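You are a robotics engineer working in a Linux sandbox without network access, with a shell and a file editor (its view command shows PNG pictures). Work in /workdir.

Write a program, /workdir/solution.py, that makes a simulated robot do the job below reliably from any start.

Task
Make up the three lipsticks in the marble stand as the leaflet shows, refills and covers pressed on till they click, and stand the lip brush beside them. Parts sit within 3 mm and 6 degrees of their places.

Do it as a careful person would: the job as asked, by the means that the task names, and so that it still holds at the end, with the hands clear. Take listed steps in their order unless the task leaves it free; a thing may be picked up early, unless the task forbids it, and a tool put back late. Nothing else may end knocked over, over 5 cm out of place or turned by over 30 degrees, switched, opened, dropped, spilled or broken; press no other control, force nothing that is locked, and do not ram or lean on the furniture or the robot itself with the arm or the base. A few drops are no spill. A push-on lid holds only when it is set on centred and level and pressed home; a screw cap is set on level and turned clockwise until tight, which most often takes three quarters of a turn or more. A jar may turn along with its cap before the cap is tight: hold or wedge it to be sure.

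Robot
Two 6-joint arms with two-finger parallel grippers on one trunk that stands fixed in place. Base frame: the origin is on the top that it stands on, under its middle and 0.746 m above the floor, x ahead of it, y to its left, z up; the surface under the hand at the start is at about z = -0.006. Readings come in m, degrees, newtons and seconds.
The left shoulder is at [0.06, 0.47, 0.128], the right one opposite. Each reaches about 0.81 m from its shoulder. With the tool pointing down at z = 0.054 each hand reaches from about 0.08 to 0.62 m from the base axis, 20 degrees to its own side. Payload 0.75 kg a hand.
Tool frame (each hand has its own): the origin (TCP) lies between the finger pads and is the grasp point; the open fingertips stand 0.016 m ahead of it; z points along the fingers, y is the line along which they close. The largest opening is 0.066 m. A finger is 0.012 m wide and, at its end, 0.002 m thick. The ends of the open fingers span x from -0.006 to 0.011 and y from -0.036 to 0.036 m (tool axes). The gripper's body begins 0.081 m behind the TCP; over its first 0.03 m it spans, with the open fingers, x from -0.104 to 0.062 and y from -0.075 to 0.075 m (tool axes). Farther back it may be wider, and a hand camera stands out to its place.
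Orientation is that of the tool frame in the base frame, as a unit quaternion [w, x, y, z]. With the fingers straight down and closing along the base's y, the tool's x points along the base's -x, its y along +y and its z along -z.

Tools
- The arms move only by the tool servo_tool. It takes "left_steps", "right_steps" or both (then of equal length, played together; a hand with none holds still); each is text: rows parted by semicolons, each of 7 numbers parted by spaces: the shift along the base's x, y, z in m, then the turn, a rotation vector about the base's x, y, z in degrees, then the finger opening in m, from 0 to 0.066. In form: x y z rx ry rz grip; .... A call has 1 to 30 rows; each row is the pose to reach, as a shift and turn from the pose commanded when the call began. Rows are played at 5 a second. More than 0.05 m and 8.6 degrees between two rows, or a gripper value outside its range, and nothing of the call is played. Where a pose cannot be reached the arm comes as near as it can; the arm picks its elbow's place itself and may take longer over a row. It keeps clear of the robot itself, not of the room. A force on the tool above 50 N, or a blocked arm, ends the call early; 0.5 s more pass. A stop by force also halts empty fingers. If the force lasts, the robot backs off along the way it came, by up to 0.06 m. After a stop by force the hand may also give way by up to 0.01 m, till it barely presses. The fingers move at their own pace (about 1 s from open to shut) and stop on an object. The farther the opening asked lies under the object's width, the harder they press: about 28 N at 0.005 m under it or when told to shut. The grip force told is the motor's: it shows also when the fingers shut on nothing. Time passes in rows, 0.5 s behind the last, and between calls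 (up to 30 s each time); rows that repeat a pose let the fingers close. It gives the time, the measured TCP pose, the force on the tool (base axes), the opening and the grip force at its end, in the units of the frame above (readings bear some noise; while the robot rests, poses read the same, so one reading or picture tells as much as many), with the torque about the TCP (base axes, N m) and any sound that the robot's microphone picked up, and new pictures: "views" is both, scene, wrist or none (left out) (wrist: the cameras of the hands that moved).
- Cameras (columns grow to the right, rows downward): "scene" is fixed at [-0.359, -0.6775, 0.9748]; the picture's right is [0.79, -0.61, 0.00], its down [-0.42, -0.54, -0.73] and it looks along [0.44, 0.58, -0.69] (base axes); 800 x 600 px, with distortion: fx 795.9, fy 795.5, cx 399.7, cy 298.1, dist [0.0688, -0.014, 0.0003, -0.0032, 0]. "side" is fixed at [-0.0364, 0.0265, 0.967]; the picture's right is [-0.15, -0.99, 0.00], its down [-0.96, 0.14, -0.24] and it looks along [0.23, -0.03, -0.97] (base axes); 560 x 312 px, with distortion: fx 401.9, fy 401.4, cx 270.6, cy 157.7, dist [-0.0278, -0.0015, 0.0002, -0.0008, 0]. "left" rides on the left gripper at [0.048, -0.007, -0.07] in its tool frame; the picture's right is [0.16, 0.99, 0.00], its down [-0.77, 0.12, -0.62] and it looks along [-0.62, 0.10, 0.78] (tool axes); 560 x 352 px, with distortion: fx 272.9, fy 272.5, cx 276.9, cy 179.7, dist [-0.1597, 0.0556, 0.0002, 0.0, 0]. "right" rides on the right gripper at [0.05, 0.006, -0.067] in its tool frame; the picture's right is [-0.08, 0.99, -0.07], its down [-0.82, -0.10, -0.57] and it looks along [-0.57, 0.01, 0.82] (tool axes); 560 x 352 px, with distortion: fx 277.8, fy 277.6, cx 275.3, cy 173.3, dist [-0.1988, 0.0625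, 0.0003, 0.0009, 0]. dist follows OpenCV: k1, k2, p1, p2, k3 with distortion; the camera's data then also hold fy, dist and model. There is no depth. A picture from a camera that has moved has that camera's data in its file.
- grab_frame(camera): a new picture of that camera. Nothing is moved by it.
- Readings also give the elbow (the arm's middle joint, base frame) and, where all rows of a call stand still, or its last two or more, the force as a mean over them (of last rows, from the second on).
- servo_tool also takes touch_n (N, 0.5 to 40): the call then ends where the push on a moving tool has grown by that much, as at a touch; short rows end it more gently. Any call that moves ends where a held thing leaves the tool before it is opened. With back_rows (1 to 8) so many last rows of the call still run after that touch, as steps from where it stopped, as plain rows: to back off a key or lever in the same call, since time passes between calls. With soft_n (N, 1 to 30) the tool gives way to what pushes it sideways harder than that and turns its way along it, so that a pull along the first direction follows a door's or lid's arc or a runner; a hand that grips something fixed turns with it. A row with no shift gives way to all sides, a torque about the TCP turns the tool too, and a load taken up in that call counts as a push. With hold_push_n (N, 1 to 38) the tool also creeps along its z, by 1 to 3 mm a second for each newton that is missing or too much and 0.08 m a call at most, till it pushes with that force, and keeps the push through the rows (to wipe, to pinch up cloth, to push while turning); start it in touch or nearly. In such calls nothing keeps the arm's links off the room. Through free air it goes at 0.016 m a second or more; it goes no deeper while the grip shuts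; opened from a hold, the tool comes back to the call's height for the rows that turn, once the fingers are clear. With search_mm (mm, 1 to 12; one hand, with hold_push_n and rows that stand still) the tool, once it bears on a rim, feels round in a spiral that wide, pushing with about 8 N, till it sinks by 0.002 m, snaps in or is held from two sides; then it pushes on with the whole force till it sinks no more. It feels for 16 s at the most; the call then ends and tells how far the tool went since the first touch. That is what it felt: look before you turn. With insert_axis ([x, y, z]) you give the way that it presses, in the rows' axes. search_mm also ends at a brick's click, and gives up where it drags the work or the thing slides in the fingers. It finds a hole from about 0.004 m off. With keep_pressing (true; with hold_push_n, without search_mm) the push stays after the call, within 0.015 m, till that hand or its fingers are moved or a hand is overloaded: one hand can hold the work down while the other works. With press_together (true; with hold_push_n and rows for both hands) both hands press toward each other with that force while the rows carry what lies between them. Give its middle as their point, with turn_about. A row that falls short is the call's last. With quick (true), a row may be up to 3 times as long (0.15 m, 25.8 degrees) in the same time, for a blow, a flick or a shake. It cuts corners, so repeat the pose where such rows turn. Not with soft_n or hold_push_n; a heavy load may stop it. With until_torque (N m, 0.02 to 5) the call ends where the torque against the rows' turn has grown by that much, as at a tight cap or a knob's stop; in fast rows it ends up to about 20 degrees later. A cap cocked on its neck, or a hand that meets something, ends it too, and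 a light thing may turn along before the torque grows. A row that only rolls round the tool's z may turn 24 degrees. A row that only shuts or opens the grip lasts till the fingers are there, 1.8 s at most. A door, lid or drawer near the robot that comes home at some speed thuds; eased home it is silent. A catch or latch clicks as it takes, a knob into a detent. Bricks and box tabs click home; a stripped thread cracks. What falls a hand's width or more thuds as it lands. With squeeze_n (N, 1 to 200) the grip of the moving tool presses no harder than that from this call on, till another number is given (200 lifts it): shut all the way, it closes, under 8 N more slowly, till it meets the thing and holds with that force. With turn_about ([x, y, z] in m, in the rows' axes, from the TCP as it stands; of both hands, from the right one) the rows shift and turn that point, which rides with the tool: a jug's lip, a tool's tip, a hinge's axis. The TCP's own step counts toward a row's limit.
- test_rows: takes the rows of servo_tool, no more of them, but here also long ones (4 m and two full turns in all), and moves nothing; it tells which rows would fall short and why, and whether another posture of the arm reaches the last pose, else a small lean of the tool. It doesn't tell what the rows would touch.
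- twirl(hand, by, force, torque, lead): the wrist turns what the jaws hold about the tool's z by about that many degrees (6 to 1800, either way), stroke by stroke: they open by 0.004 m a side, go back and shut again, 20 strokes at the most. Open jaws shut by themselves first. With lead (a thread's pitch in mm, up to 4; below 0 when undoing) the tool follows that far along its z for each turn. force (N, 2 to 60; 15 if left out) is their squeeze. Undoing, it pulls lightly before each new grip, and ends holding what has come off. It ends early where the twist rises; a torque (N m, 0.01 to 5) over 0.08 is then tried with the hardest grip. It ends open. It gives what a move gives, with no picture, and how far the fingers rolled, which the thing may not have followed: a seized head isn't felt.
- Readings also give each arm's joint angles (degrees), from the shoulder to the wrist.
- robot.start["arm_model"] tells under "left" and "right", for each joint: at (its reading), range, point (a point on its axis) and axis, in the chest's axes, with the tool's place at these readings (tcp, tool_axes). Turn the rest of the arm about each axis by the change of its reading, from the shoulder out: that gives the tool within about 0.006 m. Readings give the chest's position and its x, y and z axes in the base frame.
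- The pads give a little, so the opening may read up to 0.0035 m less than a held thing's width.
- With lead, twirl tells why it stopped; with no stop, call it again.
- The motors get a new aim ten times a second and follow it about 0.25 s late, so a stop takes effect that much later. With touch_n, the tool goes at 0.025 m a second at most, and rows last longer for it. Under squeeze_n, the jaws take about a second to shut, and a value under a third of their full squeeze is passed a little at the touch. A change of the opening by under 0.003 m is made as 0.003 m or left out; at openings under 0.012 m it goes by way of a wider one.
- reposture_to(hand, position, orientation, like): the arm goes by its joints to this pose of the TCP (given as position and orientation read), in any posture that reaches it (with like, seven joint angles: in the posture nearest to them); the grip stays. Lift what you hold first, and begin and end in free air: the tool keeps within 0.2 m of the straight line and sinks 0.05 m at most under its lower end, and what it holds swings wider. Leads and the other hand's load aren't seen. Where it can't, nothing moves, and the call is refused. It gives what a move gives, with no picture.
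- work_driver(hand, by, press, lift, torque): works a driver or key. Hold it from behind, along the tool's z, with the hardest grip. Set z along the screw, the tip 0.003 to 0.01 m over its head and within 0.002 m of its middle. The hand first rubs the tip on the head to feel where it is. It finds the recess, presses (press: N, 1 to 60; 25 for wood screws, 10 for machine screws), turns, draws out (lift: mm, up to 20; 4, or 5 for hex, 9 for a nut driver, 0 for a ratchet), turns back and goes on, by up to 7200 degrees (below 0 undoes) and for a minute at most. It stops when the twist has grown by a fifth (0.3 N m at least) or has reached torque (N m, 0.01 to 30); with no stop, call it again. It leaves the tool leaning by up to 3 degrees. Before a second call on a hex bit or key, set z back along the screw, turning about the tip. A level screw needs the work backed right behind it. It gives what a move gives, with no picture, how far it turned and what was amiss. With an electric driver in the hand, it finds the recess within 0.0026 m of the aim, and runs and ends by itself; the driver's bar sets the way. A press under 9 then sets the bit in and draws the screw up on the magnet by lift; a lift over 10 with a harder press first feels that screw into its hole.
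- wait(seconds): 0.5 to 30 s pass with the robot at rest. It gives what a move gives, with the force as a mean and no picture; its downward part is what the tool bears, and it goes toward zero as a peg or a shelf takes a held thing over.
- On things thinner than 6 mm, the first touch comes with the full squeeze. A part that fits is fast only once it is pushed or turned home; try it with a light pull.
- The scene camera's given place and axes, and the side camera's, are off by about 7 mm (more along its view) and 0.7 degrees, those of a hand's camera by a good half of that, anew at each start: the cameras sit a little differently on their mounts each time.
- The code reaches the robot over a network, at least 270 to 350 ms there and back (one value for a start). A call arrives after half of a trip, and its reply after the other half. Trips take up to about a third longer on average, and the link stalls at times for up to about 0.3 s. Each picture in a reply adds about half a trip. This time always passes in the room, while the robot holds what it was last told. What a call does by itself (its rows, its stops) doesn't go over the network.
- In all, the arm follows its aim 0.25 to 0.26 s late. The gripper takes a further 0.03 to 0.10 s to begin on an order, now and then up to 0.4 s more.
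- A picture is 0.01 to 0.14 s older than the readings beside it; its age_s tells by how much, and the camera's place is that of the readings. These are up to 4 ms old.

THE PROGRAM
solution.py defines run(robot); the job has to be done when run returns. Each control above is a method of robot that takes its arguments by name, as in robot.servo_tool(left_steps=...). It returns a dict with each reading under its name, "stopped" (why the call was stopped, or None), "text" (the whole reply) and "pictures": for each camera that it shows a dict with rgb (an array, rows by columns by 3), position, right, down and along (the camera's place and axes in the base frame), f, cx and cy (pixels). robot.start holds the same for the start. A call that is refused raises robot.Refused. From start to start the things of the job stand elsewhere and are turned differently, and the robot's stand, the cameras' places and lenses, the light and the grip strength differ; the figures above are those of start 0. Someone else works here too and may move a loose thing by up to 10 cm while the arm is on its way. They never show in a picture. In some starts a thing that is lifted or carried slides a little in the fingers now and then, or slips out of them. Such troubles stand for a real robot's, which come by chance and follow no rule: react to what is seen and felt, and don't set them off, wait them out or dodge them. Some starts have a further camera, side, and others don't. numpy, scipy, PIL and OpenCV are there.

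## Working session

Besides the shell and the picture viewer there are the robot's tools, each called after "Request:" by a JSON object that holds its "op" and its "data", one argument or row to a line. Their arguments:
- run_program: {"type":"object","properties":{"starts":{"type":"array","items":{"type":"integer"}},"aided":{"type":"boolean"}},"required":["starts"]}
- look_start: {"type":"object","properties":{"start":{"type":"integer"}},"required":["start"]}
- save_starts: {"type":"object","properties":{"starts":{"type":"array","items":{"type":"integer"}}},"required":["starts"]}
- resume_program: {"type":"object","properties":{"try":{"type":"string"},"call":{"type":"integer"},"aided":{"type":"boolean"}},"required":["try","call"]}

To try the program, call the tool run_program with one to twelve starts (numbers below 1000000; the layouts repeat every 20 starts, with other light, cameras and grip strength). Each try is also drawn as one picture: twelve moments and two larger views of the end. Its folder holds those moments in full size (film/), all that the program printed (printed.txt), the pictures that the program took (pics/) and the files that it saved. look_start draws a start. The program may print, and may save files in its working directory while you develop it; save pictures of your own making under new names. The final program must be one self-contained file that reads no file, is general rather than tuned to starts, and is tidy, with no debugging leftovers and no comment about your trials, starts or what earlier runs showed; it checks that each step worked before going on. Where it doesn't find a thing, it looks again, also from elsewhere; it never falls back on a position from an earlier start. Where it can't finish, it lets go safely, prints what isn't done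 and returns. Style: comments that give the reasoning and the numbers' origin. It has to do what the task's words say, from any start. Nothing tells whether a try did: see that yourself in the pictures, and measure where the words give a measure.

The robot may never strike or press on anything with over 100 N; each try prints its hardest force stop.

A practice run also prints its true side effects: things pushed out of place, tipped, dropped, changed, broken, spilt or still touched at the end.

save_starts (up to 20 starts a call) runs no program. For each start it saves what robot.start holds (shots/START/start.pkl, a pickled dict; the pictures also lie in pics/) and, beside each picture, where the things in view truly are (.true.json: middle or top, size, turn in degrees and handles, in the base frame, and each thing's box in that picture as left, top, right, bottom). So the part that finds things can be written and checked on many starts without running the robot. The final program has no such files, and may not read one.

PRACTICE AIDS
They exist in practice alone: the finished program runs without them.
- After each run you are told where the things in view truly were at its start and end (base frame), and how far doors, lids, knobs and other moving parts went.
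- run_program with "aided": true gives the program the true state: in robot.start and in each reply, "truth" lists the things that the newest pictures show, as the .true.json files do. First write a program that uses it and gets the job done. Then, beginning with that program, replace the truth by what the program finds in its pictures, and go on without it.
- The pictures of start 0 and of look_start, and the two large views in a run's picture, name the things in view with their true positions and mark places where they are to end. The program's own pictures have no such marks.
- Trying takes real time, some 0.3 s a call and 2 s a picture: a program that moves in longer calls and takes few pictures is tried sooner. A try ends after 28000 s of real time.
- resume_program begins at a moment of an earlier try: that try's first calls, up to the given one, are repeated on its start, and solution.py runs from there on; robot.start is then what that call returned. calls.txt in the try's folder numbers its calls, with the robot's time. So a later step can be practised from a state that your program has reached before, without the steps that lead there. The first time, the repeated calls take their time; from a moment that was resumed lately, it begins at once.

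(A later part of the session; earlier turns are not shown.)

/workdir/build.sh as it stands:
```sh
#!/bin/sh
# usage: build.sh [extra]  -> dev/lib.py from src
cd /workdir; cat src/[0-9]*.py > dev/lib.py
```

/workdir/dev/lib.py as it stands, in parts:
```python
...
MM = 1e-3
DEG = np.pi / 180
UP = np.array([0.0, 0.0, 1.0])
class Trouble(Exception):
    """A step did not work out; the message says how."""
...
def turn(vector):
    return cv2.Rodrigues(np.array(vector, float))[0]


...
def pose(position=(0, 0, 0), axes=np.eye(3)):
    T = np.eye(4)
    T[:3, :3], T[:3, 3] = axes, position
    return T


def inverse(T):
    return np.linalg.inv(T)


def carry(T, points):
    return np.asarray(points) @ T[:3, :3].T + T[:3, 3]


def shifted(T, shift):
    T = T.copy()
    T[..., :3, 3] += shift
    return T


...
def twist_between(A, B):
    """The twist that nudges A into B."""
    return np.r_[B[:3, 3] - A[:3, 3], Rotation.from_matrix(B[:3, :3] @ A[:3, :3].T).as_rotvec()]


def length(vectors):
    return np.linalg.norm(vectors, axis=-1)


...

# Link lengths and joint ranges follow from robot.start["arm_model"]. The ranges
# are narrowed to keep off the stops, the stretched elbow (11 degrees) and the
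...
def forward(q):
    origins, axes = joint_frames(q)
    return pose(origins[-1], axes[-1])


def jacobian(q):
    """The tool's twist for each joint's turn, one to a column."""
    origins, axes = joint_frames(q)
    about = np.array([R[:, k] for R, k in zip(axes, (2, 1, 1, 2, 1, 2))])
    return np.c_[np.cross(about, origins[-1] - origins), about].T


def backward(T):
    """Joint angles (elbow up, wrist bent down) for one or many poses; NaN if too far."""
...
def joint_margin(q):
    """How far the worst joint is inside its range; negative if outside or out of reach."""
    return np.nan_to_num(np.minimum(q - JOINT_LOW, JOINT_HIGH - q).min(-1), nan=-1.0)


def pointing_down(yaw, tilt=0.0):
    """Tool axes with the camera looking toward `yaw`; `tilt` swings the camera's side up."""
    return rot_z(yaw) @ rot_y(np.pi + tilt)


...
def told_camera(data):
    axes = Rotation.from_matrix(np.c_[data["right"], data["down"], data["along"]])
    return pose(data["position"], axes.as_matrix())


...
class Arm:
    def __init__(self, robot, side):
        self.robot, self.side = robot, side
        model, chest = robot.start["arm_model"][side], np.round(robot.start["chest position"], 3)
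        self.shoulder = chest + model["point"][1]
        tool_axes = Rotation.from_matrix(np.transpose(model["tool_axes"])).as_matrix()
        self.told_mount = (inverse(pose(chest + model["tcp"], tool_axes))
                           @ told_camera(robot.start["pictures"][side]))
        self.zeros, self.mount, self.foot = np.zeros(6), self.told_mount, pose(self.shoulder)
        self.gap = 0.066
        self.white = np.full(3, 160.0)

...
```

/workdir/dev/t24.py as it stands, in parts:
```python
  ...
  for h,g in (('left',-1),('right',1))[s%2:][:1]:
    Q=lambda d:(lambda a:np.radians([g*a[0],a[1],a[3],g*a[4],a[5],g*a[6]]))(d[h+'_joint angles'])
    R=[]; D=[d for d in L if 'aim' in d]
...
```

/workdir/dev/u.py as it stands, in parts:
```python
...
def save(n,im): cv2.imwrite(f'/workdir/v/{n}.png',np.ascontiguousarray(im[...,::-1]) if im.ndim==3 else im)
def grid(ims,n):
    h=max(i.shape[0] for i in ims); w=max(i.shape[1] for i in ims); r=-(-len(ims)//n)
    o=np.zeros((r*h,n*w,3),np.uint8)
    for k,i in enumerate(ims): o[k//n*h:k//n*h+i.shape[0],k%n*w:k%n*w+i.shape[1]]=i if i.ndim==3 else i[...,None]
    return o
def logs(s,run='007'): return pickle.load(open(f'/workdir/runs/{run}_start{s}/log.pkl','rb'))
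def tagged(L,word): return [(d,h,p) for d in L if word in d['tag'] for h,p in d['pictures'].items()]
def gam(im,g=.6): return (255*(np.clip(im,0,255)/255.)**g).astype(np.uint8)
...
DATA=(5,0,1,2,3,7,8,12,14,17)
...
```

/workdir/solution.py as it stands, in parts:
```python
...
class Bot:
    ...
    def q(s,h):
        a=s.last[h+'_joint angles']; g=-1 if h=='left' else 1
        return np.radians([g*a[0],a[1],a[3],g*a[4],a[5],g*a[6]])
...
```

View /workdir/start0/pics/000_scene.png

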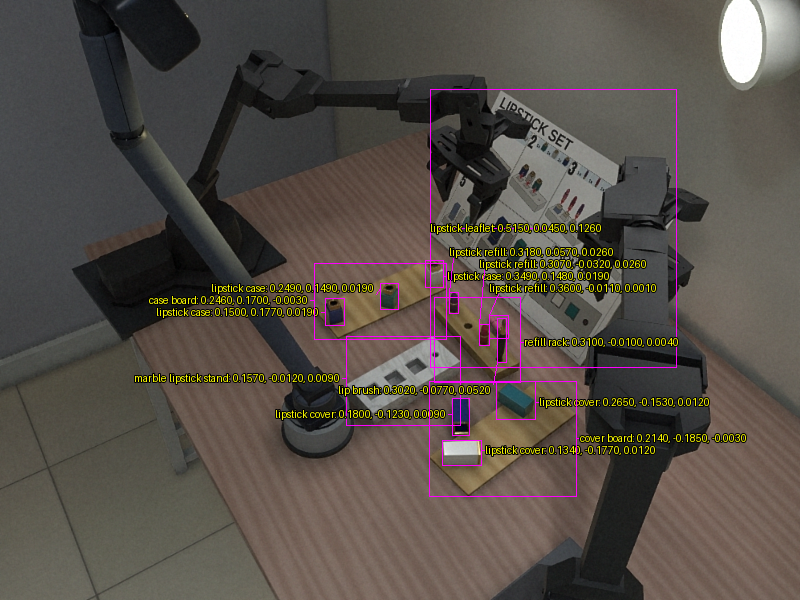

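```bash
cd /workdir && head -40 truth.txt && cd dev && export OMP_NUM_THREADS=1 && python -c "
from u import *
L=logs(5)
print(L[3]['text']); print(L[3].keys()); print(L[3]['truth'] if 'truth' in L[3] else None)
ims=[p['rgb'] for d,h,p in tagged(L,'other')][:4]+[p['rgb'] for d,h,p in tagged(L,'finger')][:1]+[p['rgb'] for d,h,p in tagged(L,'leaf')][:1]
save('a',grid([gam(i) for i in ims],2))
"; ls /tmp/*.pkl
```

```text
== 0 ['scene', 'right', 'left', 'side'] [0.3417, 0.0837, 0.2129] [0.3332, -0.251, 0.2512] [-0.359  -0.6775  0.9748] [-0.0364  0.0265  0.967 ]
  case board             [0.246, 0.17, -0.003] [0.085, 0.227, 0.006] -94.0 0 [-0.006, -0.001] 
  cover board            [0.214, -0.185, -0.003] [0.085, 0.227, 0.006] -88.0 0 [-0.006, -0.001] 
  lip brush              [0.302, -0.077, 0.052] [0.013, 0.013, 0.109] -180.0 0 [-0.002, 0.107] 
  lipstick case          [0.15, 0.177, 0.019] [0.024, 0.024, 0.04] 163.0 0 [-0.001, 0.039] 
  lipstick case          [0.249, 0.149, 0.019] [0.024, 0.024, 0.04] 122.0 0 [-0.001, 0.039] 
  lipstick case          [0.349, 0.148, 0.019] [0.024, 0.024, 0.04] 79.0 0 [-0.001, 0.039] 
  lipstick cover         [0.134, -0.177, 0.012] [0.024, 0.024, 0.053] 124.0 90 [-0.001, 0.024] 
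  lipstick cover         [0.18, -0.123, 0.009] [0.024, 0.024, 0.053] 92.0 95 [-0.006, 0.025] 
  lipstick cover         [0.265, -0.153, 0.012] [0.024, 0.024, 0.053] 96.0 90 [-0.001, 0.024] 
  lipstick leaflet       [0.515, 0.045, 0.126] [0.42, 0.193, 0.265] -93.0 0 [-0.006, 0.259] 
  lipstick refill        [0.307, -0.032, 0.026] [0.015, 0.015, 0.056] 13.0 0 [-0.002, 0.054] 
  lipstick refill        [0.318, 0.057, 0.026] [0.015, 0.015, 0.056] 50.0 0 [-0.002, 0.054] 
  lipstick refill        [0.36, -0.011, 0.001] [0.015, 0.015, 0.056] -104.0 90 [-0.006, 0.009] 
  marble lipstick stand  [0.157, -0.012, 0.009] [0.173, 0.071, 0.031] 0.0 0 [-0.006, 0.024] 
  refill rack            [0.31, -0.01, 0.004] [0.18, 0.049, 0.02] -97.0 0 [-0.006, 0.014] 
== 1 ['scene', 'right', 'left', 'side'] [0.3447, 0.0716, 0.2144] [0.3066, -0.1747, 0.2714] [-0.197   0.5286  0.6258] [-0.1812  0.1015  1.2428]
  case board             [0.245, 0.191, -0.003] [0.085, 0.195, 0.006] -91.0 0 [-0.006, 0.0] 
  cover board            [0.227, -0.158, -0.003] [0.085, 0.195, 0.006] -85.0 0 [-0.006, 0.0] 
  lip brush              [0.331, -0.052, 0.056] [0.013, 0.013, 0.115] 57.0 0 [-0.001, 0.114] 
  lipstick case          [0.169, 0.131, 0.015] [0.026, 0.026, 0.042] -89.0 0 [-0.006, 0.036] 
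  lipstick case          [0.304, 0.221, 0.021] [0.026, 0.026, 0.042] 35.0 0 [0.0, 0.042] 
  lipstick case          [0.377, 0.161, 0.015] [0.026, 0.026, 0.042] -166.0 0 [-0.006, 0.036] 
  lipstick cover         [0.168, -0.176, 0.013] [0.026, 0.026, 0.056] 47.0 90 [0.0, 0.026] 
  lipstick cover         [0.231, -0.151, 0.013] [0.026, 0.026, 0.056] -102.0 90 [0.0, 0.026] 
  lipstick cover         [0.301, -0.181, 0.013] [0.026, 0.026, 0.056] -5.0 90 [0.0, 0.026] 
  lipstick leaflet       [0.529, 0.004, 0.127] [0.42, 0.193, 0.265] -94.0 0 [-0.006, 0.26] 
  lipstick refill        [0.307, 0.056, 0.002] [0.016, 0.016, 0.059] 91.0 90 [-0.006, 0.01] 
  lipstick refill        [0.382, -0.05, 0.002] [0.016, 0.016, 0.059] 70.0 90 [-0.006, 0.01] 
  lipstick refill        [0.388, 0.048, 0.002] [0.016, 0.016, 0.059] -104.0 90 [-0.006, 0.01] 
  marble lipstick stand  [0.17, 0.019, 0.01] [0.183, 0.075, 0.032] 39.0 0 [-0.006, 0.027] 
  refill rack            [0.339, 0.018, 0.005] [0.189, 0.052, 0.021] -97.0 0 [-0.006, 0.016] 
== 2 ['scene', 'right', 'left', 'side'] [0.3484, 0.0517, 0.214] [0.3384, -0.2884, 0.2516] [-0.3811  0.6359  1.4521] [-0.0046 -0.2705  0.9402]
  case board             [0.325, 0.146, -0.003] [0.082, 0.22, 0.006] -96.0 0 [-0.006, 0.0] 
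  cover board            [0.302, -0.22, -0.003] [0.082, 0.22, 0.006] -96.0 180 [-0.006, 0.0] 
  lip brush              [0.418, -0.134, 0.053] [0.013, 0.013, 0.11] 35.0 0 [-0.002, 0.108] 
  lipstick case          [0.306, 0.09, 0.014] [0.025, 0.025, 0.04] -115.0 0 [-0.006, 0.034] 
  lipstick case          [0.359, 0.084, 0.017] [0.025, 0.025, 0.04] -154.0 20 [-0.006, 0.04] 
  lipstick case          [0.432, 0.127, 0.02] [0.025, 0.025, 0.04] -130.0 0 [0.0, 0.04] 
  lipstick cover         [0.191, -0.186, 0.012] [0.025, 0.025, 0.053] 174.0 102 [-0.006, 0.03] 
taken
dict_keys(['stopped', 'text', 'taken', 'truth', 'pictures', 'tag'])
[{'name': 'marble lipstick stand', 'centre': [0.226, 0.013, 0.006], 'size': [0.161, 0.066, 0.028], 'yaw': -18.0, 'tilt': 0, 'foot_top_z': [-0.008, 0.02]}, {'name': 'lipstick case', 'centre': [0.35, 0.219, 0.016], 'size': [0.023, 0.023, 0.037], 'yaw': 30.0, 'tilt': 0, 'foot_top_z': [-0.002, 0.034]}, {'name': 'lipstick case', 'centre': [0.178, 0.195, 0.016], 'size': [0.023, 0.023, 0.037], 'yaw': 72.0, 'tilt': 0, 'foot_top_z': [-0.002, 0.034]}, {'name': 'lipstick case', 'centre': [0.188, 0.118, 0.01], 'size': [0.023, 0.023, 0.037], 'yaw': 96.0, 'tilt': 0, 'foot_top_z': [-0.008, 0.028]}, {'name': 'lip brush', 'centre': [0.349, -0.084, 0.046], 'size': [0.012, 0.012, 0.101], 'yaw': -19.0, 'tilt': 0, 'foot_top_z': [-0.005, 0.096]}, {'name': 'lipstick refill', 'centre': [0.355, -0.001, 0.021], 'size': [0.014, 0.014, 0.052], 'yaw': 33.0, 'tilt': 0, 'foot_top_z': [-0.005, 0.047]}, {'name': 'lipstick cover', 'centre': [0.379, -0.184, 0.009], 'size': [0.023, 0.023, 0.049], 'yaw': 2.0, 'tilt': 90, 'foot_top_z': [-0.002, 0.02]}, {'name': 'lipstick refill', 'centre': [0.352, -0.042, 0.021], 'size': [0.014, 0.014, 0.052], 'yaw': 62.0, 'tilt': 0, 'foot_top_z': [-0.005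, 0.047]}, {'name': 'lipstick cover', 'centre': [0.173, -0.174, 0.009], 'size': [0.023, 0.023, 0.049], 'yaw': 171.0, 'tilt': 90, 'foot_top_z': [-0.002, 0.02]}, {'name': 'lipstick refill', 'centre': [0.358, 0.04, 0.021], 'size': [0.014, 0.014, 0.052], 'yaw': 30.0, 'tilt': 0, 'foot_top_z': [-0.005, 0.047]}, {'name': 'lipstick cover', 'centre': [0.283, -0.194, 0.009], 'size': [0.023, 0.023, 0.049], 'yaw': -114.0, 'tilt': 90, 'foot_top_z': [-0.002, 0.02]}, {'name': 'case board', 'centre': [0.263, 0.19, -0.005], 'size': [0.076, 0.205, 0.006], 'yaw': -85.0, 'tilt': 0, 'foot_top_z': [-0.008, -0.002]}, {'name': 'cover board', 'centre': [0.277, -0.176, -0.005], 'size': [0.076, 0.205, 0.006], 'yaw': -93.0, 'tilt': 0, 'foot_top_z': [-0.008, -0.002]}]
/tmp/blocks0.pkl
/tmp/blocks1.pkl
/tmp/blocks12.pkl
/tmp/blocks14.pkl
/tmp/blocks17.pkl
/tmp/blocks2.pkl
/tmp/blocks3.pkl
/tmp/blocks5.pkl
/tmp/blocks7.pkl
/tmp/blocks8.pkl
/tmp/cal.pkl
/tmp/cal0.pkl
/tmp/cal1.pkl
/tmp/cal12.pkl
/tmp/cal14.pkl
/tmp/cal17.pkl
/tmp/cal2.pkl
/tmp/cal3.pkl
/tmp/cal5.pkl
/tmp/cal7.pkl
/tmp/cal8.pkl
/tmp/e1.pkl
/tmp/ref0.pkl
/tmp/ref1.pkl
/tmp/ref12.pkl
/tmp/ref14.pkl
/tmp/ref17.pkl
/tmp/ref2.pkl
/tmp/ref3.pkl
/tmp/ref5.pkl
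/tmp/ref7.pkl
/tmp/ref8.pkl
```

View /workdir/v/a.png

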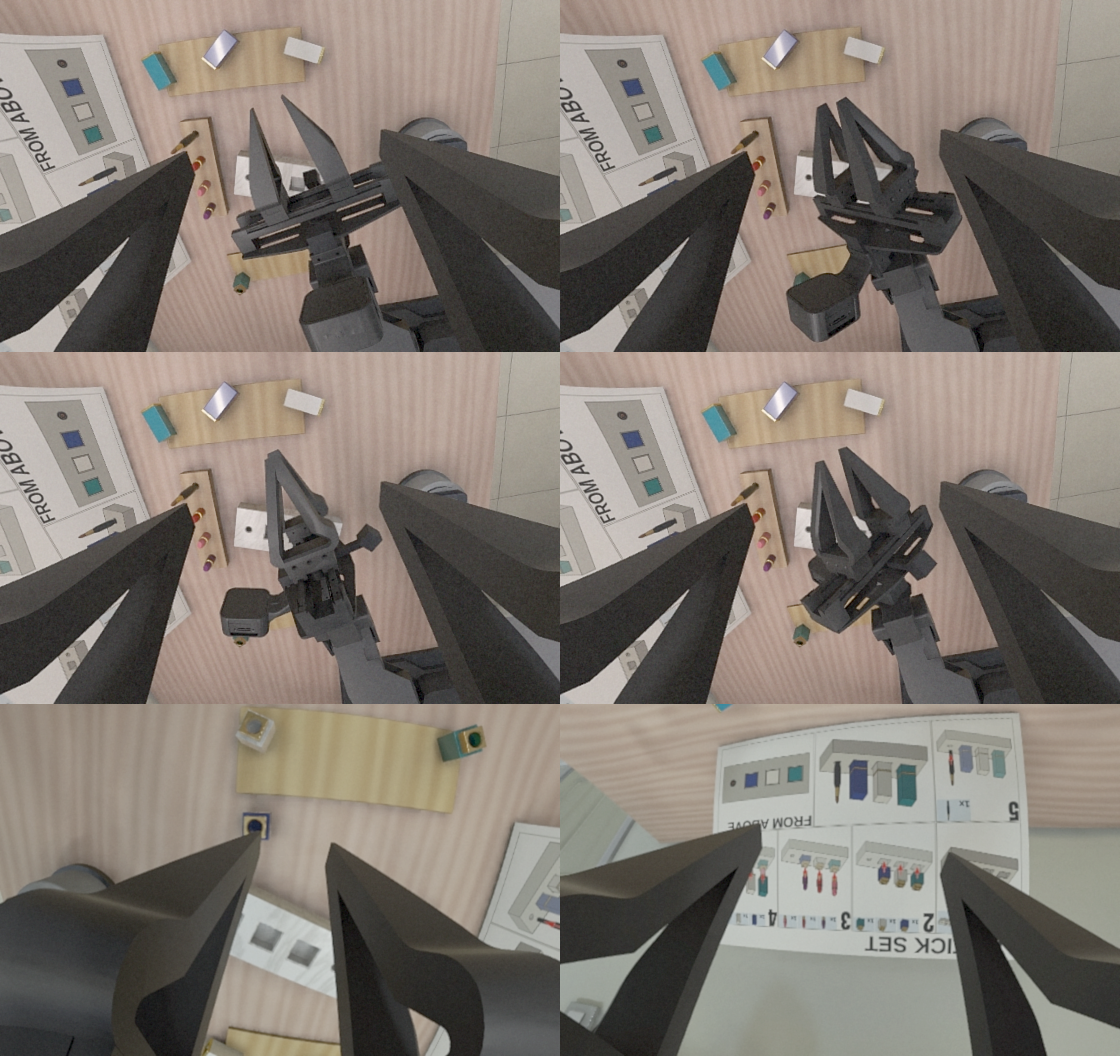

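```bash
cd /workdir && ./build.sh && cd dev && export OMP_NUM_THREADS=1 && cat > t25.py <<'E'
from u import *
from lib import *
for s in DATA[:4]:
  L=logs(s)
  for h in ('left','right'):
    g=-1 if h=='left' else 1; A=[];Q=[];prev=None
    for i,d in enumerate(L):
        if 'aim' not in d: continue
        if i+1<len(L) and 'aim' in L[i+1] and all(np.allclose(L[i+1]['aim'][k],d['aim'][k]) for k in d['aim']): continue
        if prev is not None and np.allclose(prev,d['aim'][h]): continue
        prev=d['aim'][h]; a=d[h+'_joint angles']
        if d['tag'] in('show',''): continue
        A.append(prev); Q.append(np.radians([g*a[0],a[1],a[3],g*a[4],a[5],g*a[6]]))
    A=np.array(A);Q=np.array(Q); F=np.array([forward(a) for a in A])
    def res(x): return np.nan_to_num(backward(shifted(F@pose(axes=turn(x[3:6])),x[:3]))-Q)/DEG
    r=least_squares(lambda x:(res(x)-res(x).mean(0)*[0,1,1,0,1,0]).ravel(),np.zeros(6))
    print(s,h,(r.x/np.repeat([MM,DEG],3)).round(1),res(0*r.x).std(0).round(2),res(r.x).std(0).round(2),res(r.x).mean(0).round(2))
    if s==0 and h=='left':
        for a,e,dq in zip(A[1:],res(0*r.x)[1:],np.diff(A,axis=0)): print((a/DEG).round(),(dq/DEG).round(),e.round(2))
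print(L[5]['text'])
E
python t25.py
```

```text
5 left [-26.2   9.8  81.2  -0.1   0.4 -22.2] [ 0.19  0.67  0.83 72.11 33.73 77.37] [ 2.07  4.47  6.88 69.59 24.76 78.25] [-2.77 -4.29 -8.74 35.09 24.02  2.84]
5 right [-0.9  0.6 -1.2  0.2  0.  -0.2] [0.16 0.67 0.69 0.3  0.36 0.39] [0.17 0.64 0.61 0.29 0.34 0.32] [ 0.22 -0.76 -0.1  -0.04 -0.24  0.  ]
0 left [-0.6  1.4  4.8  0.2 -0.1 -0.1] [0.24 0.46 0.48 0.64 0.4  0.67] [0.24 0.53 0.49 0.26 0.23 0.28] [ 0.05 -0.85 -0.54 -0.08  0.25  0.  ]
[-56.  -8.  96.  11. 107.  36.] [-56.  19. -14.  11.  12.  36.] [-0.1  -0.06 -0.53  0.29 -0.33  0.22]
[-65.  11.  73.   9. 113.  28.] [ -8.  19. -23.  -2.   6.  -8.] [ 0.07  0.1  -0.48 -0.03 -0.29 -0.12]
[-64.  12.  62.  -0. 104.  26.] [  0.   1. -11.  -9.  -8.  -2.] [ 0.01 -0.32 -0.05 -0.1  -0.93 -0.09]
[ -78.  -23.  130.   -7.   24. -163.] [ -14.  -35.   68.   -7.  -80. -188.] [ 0.21 -0.74  0.32 -1.53 -0.76  1.74]
[ -59.   44.   34.  -32.  105. -152.] [ 19.  67. -96. -25.  81.  11.] [ 0.08 -0.1  -0.54 -0.59 -0.01  0.28]
[-68.  20.  77. -21.  81. -88.] [ -9. -25.  43.  11. -25.  64.] [ 0.09 -1.46  0.09 -0.24 -0.37  0.52]
[-47.   2. 113. -61.  67. -51.] [ 21. -17.  36. -40. -14.  36.] [ 0.26 -0.5  -0.22 -0.73  0.34  0.83]
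[-79. -10. 108.  -1.  60.  -8.] [-32. -12.  -4.  60.  -6.  43.] [-0.25 -0.75 -0.61  0.15 -0.65  0.12]
[-74.  48.  28.  -5. 120.  29.] [  5.  57. -81.  -5.  60.  38.] [ 0.01 -0.49  0.12  0.19 -0.63  0.23]
[-84. -25. 135.  31.  18. 118.] [ -10.  -72.  107.   36. -102.   89.] [-0.15 -0.41  0.4   1.9  -1.44 -1.73]
[-71.  14.  78.  -4.  76. 133.] [ 13.  38. -58. -34.  57.  15.] [ 0.13 -0.26 -0.23 -0.21 -0.86 -0.12]
[-60.  42.  39. -23. 100. 165.] [ 11.  28. -39. -20.  25.  31.] [ 0.17 -0.77  0.45 -0.59 -0.92  0.76]
[-50.  42.  30. -13. 115. -54.] [  10.    0.   -9.   11.   15. -219.] [ 0.37 -0.99  0.39 -0.15 -0.34 -0.06]
[-40.  17.  73.  -5. 103. -20.] [ 10. -26.  43.   7. -13.  34.] [-0.07 -1.35  0.15  0.05 -0.5   0.2 ]
[-75. -14. 111.  15.  80.  93.] [-35. -30.  38.  20. -22. 113.] [-0.38 -1.01  0.68  0.45 -1.08 -0.33]
[ -49.  -12.  109.  -12.   72. -126.] [  26.    2.   -2.  -27.   -8. -219.] [ 0.2   0.26 -0.87 -0.35 -0.4   0.07]
[-65.   7.  70.  19.  85. -48.] [-16.  19. -39.  31.  13.  77.] [-0.12 -0.14 -0.49  0.44 -0.12  0.11]
[-69.  17.  78.   7. 101.  21.] [ -4.  10.   9. -12.  16.  70.] [-0.37 -0.03  0.28  0.27 -0.26 -0.28]
[  0. -27. 111.   0.  95.   0.] [ 69. -44.  32.  -7.  -7. -21.] [-0.6  -0.87  0.96  0.2  -0.79 -1.  ]
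0 right [ 0.  -0.5 -0.3 -0.1  0.  -0. ] [0.23 0.6  0.57 0.24 0.31 0.29] [0.26 0.58 0.46 0.25 0.27 0.31] [-0.06 -0.8  -0.1  -0.01 -0.25 -0.  ]
1 left [-1.   1.3  4.8  0.2 -0.3 -0.1] [0.21 0.45 0.6  0.71 0.51 0.66] [0.22 0.48 0.51 0.32 0.32 0.28] [ 0.05 -0.76 -0.45 -0.02  0.11 -0.  ]
1 right [ 0.2 -0.6 -0.3  0.  -0.1  0.1] [0.17 0.65 0.54 0.3  0.23 0.26] [0.18 0.63 0.5  0.28 0.23 0.27] [-0.04 -0.73 -0.17 -0.01 -0.32 -0.  ]
2 left [-0.9  1.7  3.1  0.  -0.3  0. ] [0.21 0.67 0.72 0.7  0.59 0.63] [0.25 0.66 0.56 0.37 0.36 0.44] [-0.02 -0.99  0.04  0.08 -0.28  0.  ]
2 right [-0.7  0.1 -1.5 -0.  -0.   0. ] [0.25 0.64 0.69 0.29 0.37 0.32] [0.27 0.56 0.43 0.31 0.37 0.36] [ 0.01 -0.95  0.24  0.04 -0.49 -0.  ]
t: 11.6
left_position: [0.2401, 0.161, 0.2551]
left_orientation: [-0.117, 0.697, 0.698, 0.119]
left_force: [-2.1, 4.3, -2.0]
left_moment: [-0.07, -0.07, -0.05]
left_finger_gap: 0.066
left_gripper_force: 0.0
left_joint angles: [64.4, 11.3, 0.0, 72.3, -9.1, 113.5, -27.9]
left_elbow: [0.111, 0.364, 0.4112]
right_position: [0.286, -0.4679, 0.2494]
right_orientation: [0.002, -0.002, 1.0, 0.0]
right_force: [2.7, 0.4, 1.7]
right_moment: [0.03, 0.04, 0.0]
right_finger_gap: 0.066
right_gripper_force: 0.2
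right_joint angles: [0.6, -25.2, 0.0, 110.6, 0.0, 94.4, 0.4]
right_elbow: [-0.014, -0.471, 0.425]
left joints allow a turn about the tool's z of: [140.0, -200.0]
chest position: [0.0001, 0.0, 0.1281]
chest axes: [[1.0, 0.0, 0.0], [0.0, 1.0, 0.0], [0.0, 0.0, 1.0]]
```

```bash
cd /workdir && cat > src/60_arm.py <<'E'


# ---------------------------------------------------------------------------
# An arm. Each joint is a spring with dry friction: it follows its aim only
# when that leads it by more than some slack, and gravity shifts that band.
# ---------------------------------------------------------------------------

# Measured on the arm: torque against lead, and the lead in slow moves to either side.
STIFFNESS = np.array([43, 240, 215, 78, 37, 10])                # N m per radian
SLACK = np.array([0.15, 0.8, 0.42, 0.15, 0.22, 0.16]) * DEG
SAG = np.array([0, 0.8, 0.25, 0, 0.25, 0]) * DEG

OPEN = 66 * MM
ROW_SHIFT, ROW_TURN = 45 * MM, 8.3 * DEG                        # just under servo_tool's limits


class Arm:
    def __init__(self, robot, side):
        self.robot, self.side = robot, side
        model, chest = robot.start["arm_model"][side], np.round(robot.start["chest position"], 3)
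        self.shoulder = chest + model["point"][1]
        tool_axes = Rotation.from_matrix(np.transpose(model["tool_axes"])).as_matrix()
        self.told_mount = (inverse(pose(chest + model["tcp"], tool_axes))
                           @ told_camera(robot.start["pictures"][side]))
        self.zeros, self.mount, self.foot = np.zeros(6), self.told_mount, pose(self.shoulder)
        self.white = np.full(3, 160.0)
        self.read(robot.start)
        self.aim, self.opening = self.joints - SAG, OPEN
        self.leads = {-1: -SAG - SLACK, 1: -SAG + SLACK}
        self.load = None    # the part in the fingers, with its pose in the tool's frame

    def read(self, reply):
        mirror = -1 if self.side == "left" else 1
        rough = np.delete(reply[f"{self.side}_joint angles"], 2) * DEG * [mirror, 1, 1, mirror, 1, mirror]
        # The angles are rounded to 0.1 degrees, which is 1 mm at the tool; its position to 0.1 mm.
        miss = reply[f"{self.side}_position"] - self.shoulder - forward(rough)[:3, 3]
        self.joints = rough + np.linalg.pinv(jacobian(rough)[:3]) @ miss
        self.gap = reply[f"{self.side}_finger_gap"]

    def tool_at(self, joints):
        return self.foot @ forward(joints + self.zeros)

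    def joints_for(self, tool):
        return backward(inverse(self.foot) @ tool) - self.zeros

    @property
    def tool(self):
        return self.tool_at(self.joints)

    def levers(self, point):
        """How a point that rides with the tool moves for each joint's turn."""
        rates = jacobian(self.joints + self.zeros)
        return rates[:3] + np.cross(rates[3:].T, point - self.tool[:3, 3]).T

    def play(self, aims):
        """Lead the joints through these aims, one to a row. Returns the last reply."""
        # Twenty rows stay short of half a turn, beyond which a rotation vector is ambiguous.
        for first in range(0, len(aims), 20):
            batch, start = aims[first:first + 20], forward(self.aim)
            rows = [[*twist_between(start, forward(aim)) / np.repeat([1, DEG], 3), self.opening]
                    for aim in batch]
            steps = ";".join(" ".join(f"{value:.5f}" for value in row) for row in rows)
            reply = self.robot.servo_tool(**{f"{self.side}_steps": steps})
            self.read(reply)
            self.aim = self.joints if reply["stopped"] else batch[-1]
            if reply["stopped"]:
                raise Trouble(f"the {self.side} arm was stopped: {reply['stopped']}")
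        return reply

    def follow(self, way, pace=1.0):
        """Move through these joint angles, to within the slack. Pace 1 is the fastest."""
        corners = [self.aim] + [joints - SAG for joints in way]
        self.play([aim for a, b in zip(corners, corners[1:]) for aim in stations(a, b, pace)]
                  + corners[-1:])

    def creep(self, step):
        """Turn the joints slowly by `step`, and learn the leads that this took."""
        sense = np.sign(step)
        # A joint that is to stay gets an aim in the middle of its band, where friction holds it.
        lead = (self.leads[1] * (1 + sense) + self.leads[-1] * (1 - sense)) / 2
        goal = self.joints + step
        self.play([self.joints + lead] + stations(self.joints + lead, goal + lead, 0.12))
        for way in (-1, 1):
            self.leads[way] = self.leads[way] + (goal - self.joints) * np.where(sense == -way, 0.3, 0.6)

    def settle(self, tool, tolerance=1.5 * MM, tries=4):
        """Creep until the tool is at this pose. Tells whether it got there."""
        goal = self.joints_for(tool)
        for _ in range(tries):
            step = goal - self.joints
            self.creep(step * (abs(step) > 0.07 * DEG))
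            if length(self.tool[:3, 3] - tool[:3, 3]) < tolerance:
                return True
        return False


def stations(start, end, pace):
    """Even steps from one set of joint angles to another, each short enough for a row."""
    count = 1
    while True:
        steps = list(np.linspace(start, end, count + 1))
        tools = [forward(joints) for joints in steps]
        twists = np.array([twist_between(a, b) for a, b in zip(tools, tools[1:])])
        excess = max(length(twists[:, :3]).max() / ROW_SHIFT, length(twists[:, 3:]).max() / ROW_TURN) / pace
        if excess <= 1:
            return steps[1:]
        count = int(count * excess) + 1
E
cat > dev/e5.py <<'E'

import pickle
def run(robot):
    log=[]; rng=np.random.default_rng(1)
    class R:
        start=robot.start
        def servo_tool(s,**k):
            r=robot.servo_tool(**k); return r
    arms=[Arm(robot,h) for h in ('left','right')]
    op=Arm.play
    def play(s,aims):
        q0=s.joints; r=op(s,aims); log.append((s.side,tag,q0,s.aim,s.joints,r['t'])); return r
    Arm.play=play
    try:
      for a in arms:
        tag='park'; q=a.joints.copy(); q[1:3]=np.radians([-15,100]); a.follow([q,a.joints_for(pose([.28,a.shoulder[1],.25],pointing_down(0)))])
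      for a in arms:
        g=np.sign(a.shoulder[1])
        for k in range(10):
            while True:
                T=pose([rng.uniform(.2,.24),g*rng.uniform(0,.08),.15],pointing_down(rng.uniform(-3,3),rng.choice([0,45,-45])*DEG))
                if joint_margin(a.joints_for(T))>.1 and joint_margin(a.joints_for(shifted(T,UP*.03)))>.1 and carry(T,[0,0,-.2])[0]>.12: break
            tag='go'; a.follow([a.joints_for(shifted(T,UP*.03))])
            tag='settle'; n=len(log); a.settle(shifted(T,UP*.005)); o='%s n%d e%s |'%(a.side,len(log)-n,((a.tool-T)[:3,3]*1e3).round(1))
            tag='fine'
            for i in range(7):
                J=a.levers(a.tool[:3,3]); st=np.zeros(6); st[[1,3,4]]=np.linalg.solve(J[:,[1,3,4]],(T-a.tool)[:3,3]); w=st*[0,0,0,1,1,0]
                e=length((J@w)[:2]); o+=' %.2f'%(e*1e3)
                if e<.00025 or i==6: break
                a.creep(w*(abs(w)>.03*DEG))
            tag='down'; a.creep(st*[0,1,0,0,0,0])
            J=a.levers(a.tool[:3,3]); d=(a.tool-T)[:3,3]; o+=' | %s z%.1f'%(((d-J[:,1]*d[2]/J[2,1])[:2]*1e3).round(2),d[2]*1e3)
            if k==0:
                tag='still'
                for i in range(6): a.play([a.aim])
                tag='tiny'
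                for i in range(25): a.play([a.aim+.04*DEG])
            print(o)
        tag='park'; q=a.joints.copy(); q[1:]=np.radians([-15,100,0,90,0]); a.follow([q,a.joints_for(pose([.28,a.shoulder[1],.25],pointing_down(0)))])
    finally: pickle.dump(log,open('log.pkl','wb'))
E
./build.sh && cat dev/lib.py dev/e5.py > solution.py && python -c "import solution"
```

```text
(no output)
```

Request:
{"op": "run_program", "data": {
  "starts": [5,2],
  "aided": true
}}

```text
start 5: the program ran to its end; ended at 368 s after 244 calls; force stops 0; side effects: none; picture: runs/008_start5/film.png
truly, at the start (base frame, m): marble lipstick stand middle [0.226, 0.013, 0.006], turned -18.0 degrees; lipstick case middle [0.35, 0.219, 0.016], turned 30.0 degrees; lipstick case middle [0.178, 0.195, 0.016], turned 72.0 degrees; lipstick case middle [0.188, 0.118, 0.01], turned 96.0 degrees; lip brush middle [0.349, -0.084, 0.046], turned -19.0 degrees; lipstick refill middle [0.355, -0.001, 0.021], turned 33.0 degrees; lipstick cover middle [0.379, -0.184, 0.009], turned 2.0 degrees; lipstick refill middle [0.352, -0.042, 0.021], turned 62.0 degrees; lipstick cover middle [0.173, -0.174, 0.009], turned 171.0 degrees; lipstick refill middle [0.358, 0.04, 0.021], turned 30.0 degrees; lipstick cover middle [0.283, -0.194, 0.009], turned -114.0 degrees; refill rack middle [0.353, -0.022, 0.001], turned -94.0 degrees; case board middle [0.263, 0.19, -0.005], turned -85.0 degrees; lipstick leaflet middle [0.547, -0.04, 0.124], turned -88.0 degrees; cover board middle [0.277, -0.176, -0.005], turned -93.0 degrees
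truly, at the end (base frame, m): marble lipstick stand middle [0.226, 0.013, 0.006], turned -18.0 degrees; lipstick case middle [0.35, 0.219, 0.016], turned 30.0 degrees; lipstick case middle [0.178, 0.195, 0.016], turned 72.0 degrees; lipstick case middle [0.188, 0.118, 0.01], turned 96.0 degrees; lip brush middle [0.349, -0.084, 0.046], turned -19.0 degrees; lipstick refill middle [0.355, -0.001, 0.021], turned 33.0 degrees; lipstick cover middle [0.379, -0.184, 0.009], turned 2.0 degrees; lipstick refill middle [0.352, -0.042, 0.021], turned 62.0 degrees; lipstick cover middle [0.173, -0.174, 0.009], turned 171.0 degrees; lipstick refill middle [0.358, 0.04, 0.021], turned 30.0 degrees; lipstick cover middle [0.283, -0.194, 0.009], turned -114.0 degrees; case board middle [0.263, 0.19, -0.005], turned -85.0 degrees; cover board middle [0.277, -0.176, -0.005], turned -93.0 degrees
left n2 e[-0.5  0.2  5.6] | 0.26 0.04 | [-0.62  1.01] z-1.3
left n3 e[-1.  -0.8  4.9] | 1.26 0.17 | [-0.01  0.15] z1.8
left n1 e[-0.8  0.   6. ] | 0.74 1.59 0.69 1.29 0.96 0.46 1.38 | [-0.04  0.73] z-0.3
left n4 e[0.8 0.4 5.4] | 0.95 0.75 0.78 0.33 0.75 0.75 0.81 | [0.55 0.11] z1.9
left n2 e[-0.6  0.2  4.4] | 0.53 0.19 | [-0.33 -0.98] z-0.2
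left n1 e[0.1 1.  5. ] | 0.70 0.25 | [-0.26 -0.49] z-1.0
left n1 e[-0.4 -0.1  6.2] | 0.57 1.08 0.73 1.02 1.88 0.64 0.19 | [ 0.22 -0.87] z1.2
left n2 e[0.9 0.6 4.5] | 1.02 0.86 0.48 0.07 | [ 0.38 -0.1 ] z-0.2
left n1 e[0.5 0.2 5. ] | 0.61 0.67 0.12 | [ 0.29 -0.27] z-0.9
left n1 e[-0.6  0.5  4.9] | 0.51 0.42 0.27 0.40 0.42 0.36 0.15 | [-0.36 -0.08] z0.2
right n2 e[-0.7 -0.2  6.2] | 0.48 0.73 1.07 1.15 0.14 | [0.51 0.65] z0.1
right n4 e[ 0.2 -0.7  6.9] | 0.48 1.58 1.16 0.15 | [ 0.   -0.25] z-1.3
right n1 e[0.9 0.8 5.7] | 1.53 1.74 0.55 0.91 0.75 1.08 1.08 | [0.83 0.54] z1.5
right n1 e[-0.6  0.4  4.2] | 0.82 1.21 1.72 1.29 0.14 | [ 0.13 -0.57] z-0.3
right n2 e[-0.1  0.7  4.6] | 0.89 0.47 0.55 1.09 0.41 0.18 | [ 0.16 -0.07] z-1.1
right n4 e[ 0.5 -0.1  3.8] | 0.58 2.39 1.29 1.31 0.57 0.52 1.14 | [0.68 1.2 ] z-0.8
right n4 e[-0.3  0.6  5.9] | 0.92 0.89 0.73 2.09 0.96 0.76 0.75 | [-0.32 -0.85] z1.7
right n4 e[-1.1  0.6  4.9] | 1.36 0.87 0.99 0.60 0.37 0.42 0.13 | [ 0.32 -0.27] z2.1
right n3 e[-0.9  0.8  4.7] | 1.34 1.33 1.04 0.75 0.65 1.94 0.44 | [0.36 0.51] z0.7
right n1 e[-0.1 -1.3  5.4] | 0.96 1.08 0.38 0.38 0.38 0.31 1.62 | [2.14 0.19] z-0.7

start 2: the program ran to its end; ended at 382 s after 243 calls; force stops 0; side effects: none; picture: runs/008_start2/film.png
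truly, at the start (base frame, m): marble lipstick stand middle [0.253, -0.047, 0.009], turned 137.0 degrees; lipstick case middle [0.359, 0.084, 0.017], turned -154.0 degrees; lipstick case middle [0.432, 0.127, 0.02], turned -130.0 degrees; lipstick case middle [0.306, 0.09, 0.014], turned -115.0 degrees; lip brush middle [0.418, -0.134, 0.053], turned 35.0 degrees; lipstick refill middle [0.37, -0.034, 0.002], turned 84.0 degrees; lipstick cover middle [0.254, -0.214, 0.013], turned 93.0 degrees; lipstick refill middle [0.442, 0.0, 0.026], turned -132.0 degrees; lipstick cover middle [0.191, -0.186, 0.012], turned 174.0 degrees; lipstick refill middle [0.434, -0.045, 0.026], turned -77.0 degrees; lipstick cover middle [0.396, -0.214, 0.013], turned -14.0 degrees; case board middle [0.325, 0.146, -0.003], turned -96.0 degrees; refill rack middle [0.43, -0.067, 0.004], turned -100.0 degrees; cover board middle [0.302, -0.22, -0.003], turned -96.0 degrees; lipstick leaflet middle [0.593, -0.014, 0.127], turned -94.0 degrees
truly, at the end (base frame, m): marble lipstick stand middle [0.253, -0.047, 0.009], turned 137.0 degrees; lipstick case middle [0.359, 0.084, 0.017], turned -154.0 degrees; lipstick case middle [0.432, 0.127, 0.02], turned -130.0 degrees; lipstick case middle [0.306, 0.09, 0.014], turned -115.0 degrees; lip brush middle [0.418, -0.134, 0.053], turned 35.0 degrees; lipstick refill middle [0.37, -0.034, 0.002], turned 84.0 degrees; lipstick cover middle [0.254, -0.214, 0.013], turned 93.0 degrees; lipstick refill middle [0.442, 0.0, 0.026], turned -132.0 degrees; lipstick cover middle [0.191, -0.186, 0.012], turned 174.0 degrees; lipstick refill middle [0.434, -0.045, 0.026], turned -77.0 degrees; lipstick cover middle [0.396, -0.214, 0.013], turned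 -14.0 degrees; cover board middle [0.302, -0.22, -0.003], turned -96.0 degrees; case board middle [0.325, 0.146, -0.003], turned -96.0 degrees
left n1 e[0.  0.8 4.3] | 0.57 0.93 0.12 | [-0.25 -0.07] z0.7
left n4 e[ 0.4 -0.5  4.3] | 0.92 0.88 0.88 0.67 0.29 0.29 0.29 | [-0.06  0.63] z0.1
left n2 e[-0.5 -0.2  5.8] | 0.61 0.27 0.80 1.07 0.40 0.91 0.65 | [-0.43  0.5 ] z0.4
left n1 e[-0.1 -0.3  6. ] | 0.60 0.55 1.43 0.78 0.82 0.55 0.35 | [0.61 0.3 ] z0.0
left n4 e[1.7 0.4 5.7] | 1.81 0.65 0.56 2.28 1.34 1.04 0.57 | [ 0.19 -0.44] z0.9
left n1 e[-0.2 -0.7  4.8] | 1.01 0.19 | [0.36 0.47] z-0.2
left n1 e[-0.3 -0.   6.1] | 0.43 1.56 0.11 | [ 0.1 -0. ] z-0.1
left n1 e[-0.7 -0.   5.5] | 0.70 1.00 1.38 0.71 0.88 0.75 0.46 | [ 1.52 -1.01] z2.2
left n4 e[0.3 0.5 4.6] | 0.47 0.12 | [-0.18 -0.14] z0.8
left n1 e[-0.7 -0.1  5.9] | 0.59 0.65 0.66 1.45 0.19 | [0.13 0.65] z-0.4
right n2 e[-0.8 -0.7  5.4] | 0.68 0.48 0.71 0.71 0.82 1.20 1.07 | [-0.36 -0.94] z-2.4
right n3 e[0.4 0.9 4.3] | 1.26 0.36 0.12 | [ 0.23 -0.38] z0.3
right n3 e[ 0.1 -0.4  4.9] | 0.32 0.28 0.66 0.26 0.29 0.05 | [-0.15  0.77] z2.1
right n2 e[-0.6 -0.3  4.7] | 0.45 0.15 | [-0.08 -0.6 ] z-1.0
right n2 e[-0.4  0.7  3.9] | 0.92 1.17 0.64 0.16 | [0.26 0.75] z-0.8
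right n3 e[ 1.2 -0.3  5.3] | 1.29 2.40 1.81 0.29 0.72 0.21 | [-0.42  0.71] z-0.7
right n2 e[0.5 0.1 3.9] | 0.58 0.41 1.19 0.18 | [-0.12  0.75] z1.7
right n1 e[ 0.7 -0.6  4.9] | 0.84 0.51 1.55 0.41 0.88 0.44 0.99 | [-1.11  0.74] z0.4
right n3 e[ 0.6 -0.3  4.8] | 0.65 1.57 1.74 0.58 0.70 0.43 0.43 | [ 0.05 -0.62] z0.1
right n4 e[-1.  -1.3  3.5] | 1.41 0.99 0.38 0.40 0.68 0.47 0.93 | [-0.32 -0.76] z0.4
```

```bash
cd /workdir/dev && export OMP_NUM_THREADS=1 && cat > t26.py <<'E'
from u import *
from lib import *
L=logs(5,'008')
for h,tag,q0,aim,q,t in L:
    if h=='left' and tag in('still','tiny'): 
        if 'ref' not in dir(): ref=q0; ra=aim
        print(tag,((aim-ra)/DEG)[0].round(2),((q-ref)/DEG).round(2))
n=0
for h,tag,q0,aim,q,t in L:
    if h=='left' and tag in('go',): n+=1
    if n in(3,4) and h=='left': print(tag,'lead0',((aim-q0)/DEG).round(2),'moved',((q-q0)/DEG).round(2))
E
python t26.py
```

```text
still 0.0 [ 0.03  0.08 -0.03 -0.    0.09  0.  ]
still 0.0 [ 0.03  0.08 -0.03 -0.    0.09  0.  ]
still 0.0 [ 0.03  0.08 -0.03 -0.    0.09  0.  ]
still 0.0 [ 0.03  0.08 -0.03 -0.    0.09  0.  ]
still 0.0 [ 0.03  0.08 -0.03 -0.    0.09  0.  ]
still 0.0 [ 0.03  0.08 -0.03 -0.    0.09  0.  ]
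tiny 0.04 [ 0.05  0.07 -0.02  0.01  0.09  0.1 ]
tiny 0.08 [0.26 0.11 0.01 0.02 0.09 0.4 ]
tiny 0.12 [ 0.25  0.39 -0.02  0.41  0.28  0.  ]
tiny 0.16 [ 0.22  0.39 -0.05  0.49  0.28  0.  ]
tiny 0.2 [ 0.22  0.39 -0.05  0.49  0.28  0.  ]
tiny 0.24 [ 0.22  0.39 -0.05  0.49  0.28  0.  ]
tiny 0.28 [ 0.22  0.39 -0.05  0.49  0.28  0.  ]
tiny 0.32 [ 0.36  0.39 -0.03  0.51  0.28  0.2 ]
tiny 0.36 [ 0.5   0.41 -0.04  0.49  0.27  0.4 ]
tiny 0.4 [ 0.54  0.7  -0.02  0.5   0.38  0.4 ]
tiny 0.44 [0.59 0.71 0.13 0.44 0.39 0.6 ]
tiny 0.48 [0.59 0.71 0.13 0.44 0.39 0.6 ]
tiny 0.52 [0.56 0.68 0.14 0.83 0.62 0.1 ]
tiny 0.56 [0.56 0.68 0.14 0.83 0.62 0.1 ]
tiny 0.6 [0.56 0.68 0.14 0.83 0.62 0.1 ]
tiny 0.64 [0.57 0.73 0.28 0.81 0.56 0.3 ]
tiny 0.68 [0.56 0.73 0.28 0.81 0.56 0.3 ]
tiny 0.72 [0.7  0.88 0.28 0.79 0.6  0.5 ]
tiny 0.76 [0.85 0.89 0.38 0.81 0.59 0.9 ]
tiny 0.8 [0.84 1.09 0.38 1.1  0.68 0.5 ]
tiny 0.84 [1.   1.1  0.39 1.02 0.67 0.8 ]
tiny 0.88 [1.   1.1  0.49 0.93 0.68 0.9 ]
tiny 0.92 [0.98 1.08 0.62 1.13 0.71 0.7 ]
tiny 0.96 [0.99 1.1  0.59 1.12 0.78 0.7 ]
tiny 1.0 [1.06 1.12 0.62 1.02 0.79 0.9 ]
go lead0 [  -9.89  -27.2    32.78    2.17  -58.56 -236.89] moved [  -9.53  -25.62   32.84    1.97  -57.93 -236.2 ]
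settle lead0 [-0.48  1.09  2.74 -5.09 -3.97  5.07] moved [-0.3   1.06  2.8  -4.4  -3.29  4.6 ]
fine lead0 [ 0.01 -0.8  -0.57  0.32 -0.54  0.04] moved [ 0.21  0.03  0.08  0.4  -0.02  0.  ]
fine lead0 [-0.12 -0.82 -0.62 -1.66  0.19  0.04] moved [ 0.05  0.03 -0.02 -1.29  0.37  0.1 ]
fine lead0 [-0.15 -0.84 -0.61  0.14 -0.76 -0.02] moved [ 0.04 -0.05  0.04 -0.19 -0.58  0.3 ]
fine lead0 [-0.17 -0.81 -0.63  0.28  0.45 -0.2 ] moved [ 0.02  0.02 -0.03  0.18  0.2  -0.2 ]
fine lead0 [-0.19 -0.82 -0.62 -0.54  0.44 -0.08] moved [-0.01 -0.02 -0.   -0.4   0.21  0.  ]
fine lead0 [-0.18 -0.81 -0.62  0.55  0.25 -0.08] moved [0.16 0.   0.01 0.33 0.64 0.3 ]
down lead0 [-0.27  0.84 -0.62 -0.02 -0.29 -0.26] moved [-0.11  0.76 -0.05  0.29 -0.33 -0.5 ]
go lead0 [ -2.27  -8.11   2.69  24.47  -7.67 144.73] moved [ -2.13  -6.67   2.72  24.29  -7.34 144.6 ]
settle lead0 [-0.51  1.39  2.97 -4.53 -4.86  5.12] moved [-0.31  1.66  2.83 -4.8  -4.37  5.5 ]
settle lead0 [ 0.18 -2.05  0.32  0.95 -0.63 -1.16] moved [ 0.23 -0.54  0.2   0.7  -0.1  -0.9 ]
settle lead0 [-0.16  0.13  0.2   0.12 -0.62  0.16] moved [-0.01  0.41  0.35 -0.7  -0.58  1.  ]
settle lead0 [-0.16 -1.85 -1.18  1.36  0.5  -1.38] moved [ 0.03 -0.22 -0.36  1.2   0.67 -1.1 ]
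fine lead0 [-0.17 -0.91 -0.44 -0.33  0.1  -0.42] moved [-0.01 -0.    0.02 -0.1  -0.   -0.4 ]
fine lead0 [-0.17 -0.91 -0.46 -0.51  0.16 -0.18] moved [ 0.01 -0.02  0.   -1.2   0.    1.  ]
fine lead0 [-0.17 -0.9  -0.46  1.13  0.24 -0.78] moved [-0.03  0.02 -0.    1.1   0.2  -1.1 ]
fine lead0 [-0.15 -0.91 -0.46  0.02 -0.3  -0.12] moved [ 0.02  0.   -0.01  0.1   0.19 -0.1 ]
fine lead0 [-0.16 -0.91 -0.45 -0.36 -0.64 -0.06] moved [ 0.   0.   0.   0.   0.  -0.2]
fine lead0 [-0.16 -0.91 -0.45 -0.62 -0.79  0.06] moved [-0.   -0.04 -0.01 -0.2  -0.5   0.  ]
down lead0 [-0.16  0.52 -0.45 -0.22 -0.21  0.06] moved [ 0.03  0.45  0.04 -0.09  0.12  0.1 ]
```

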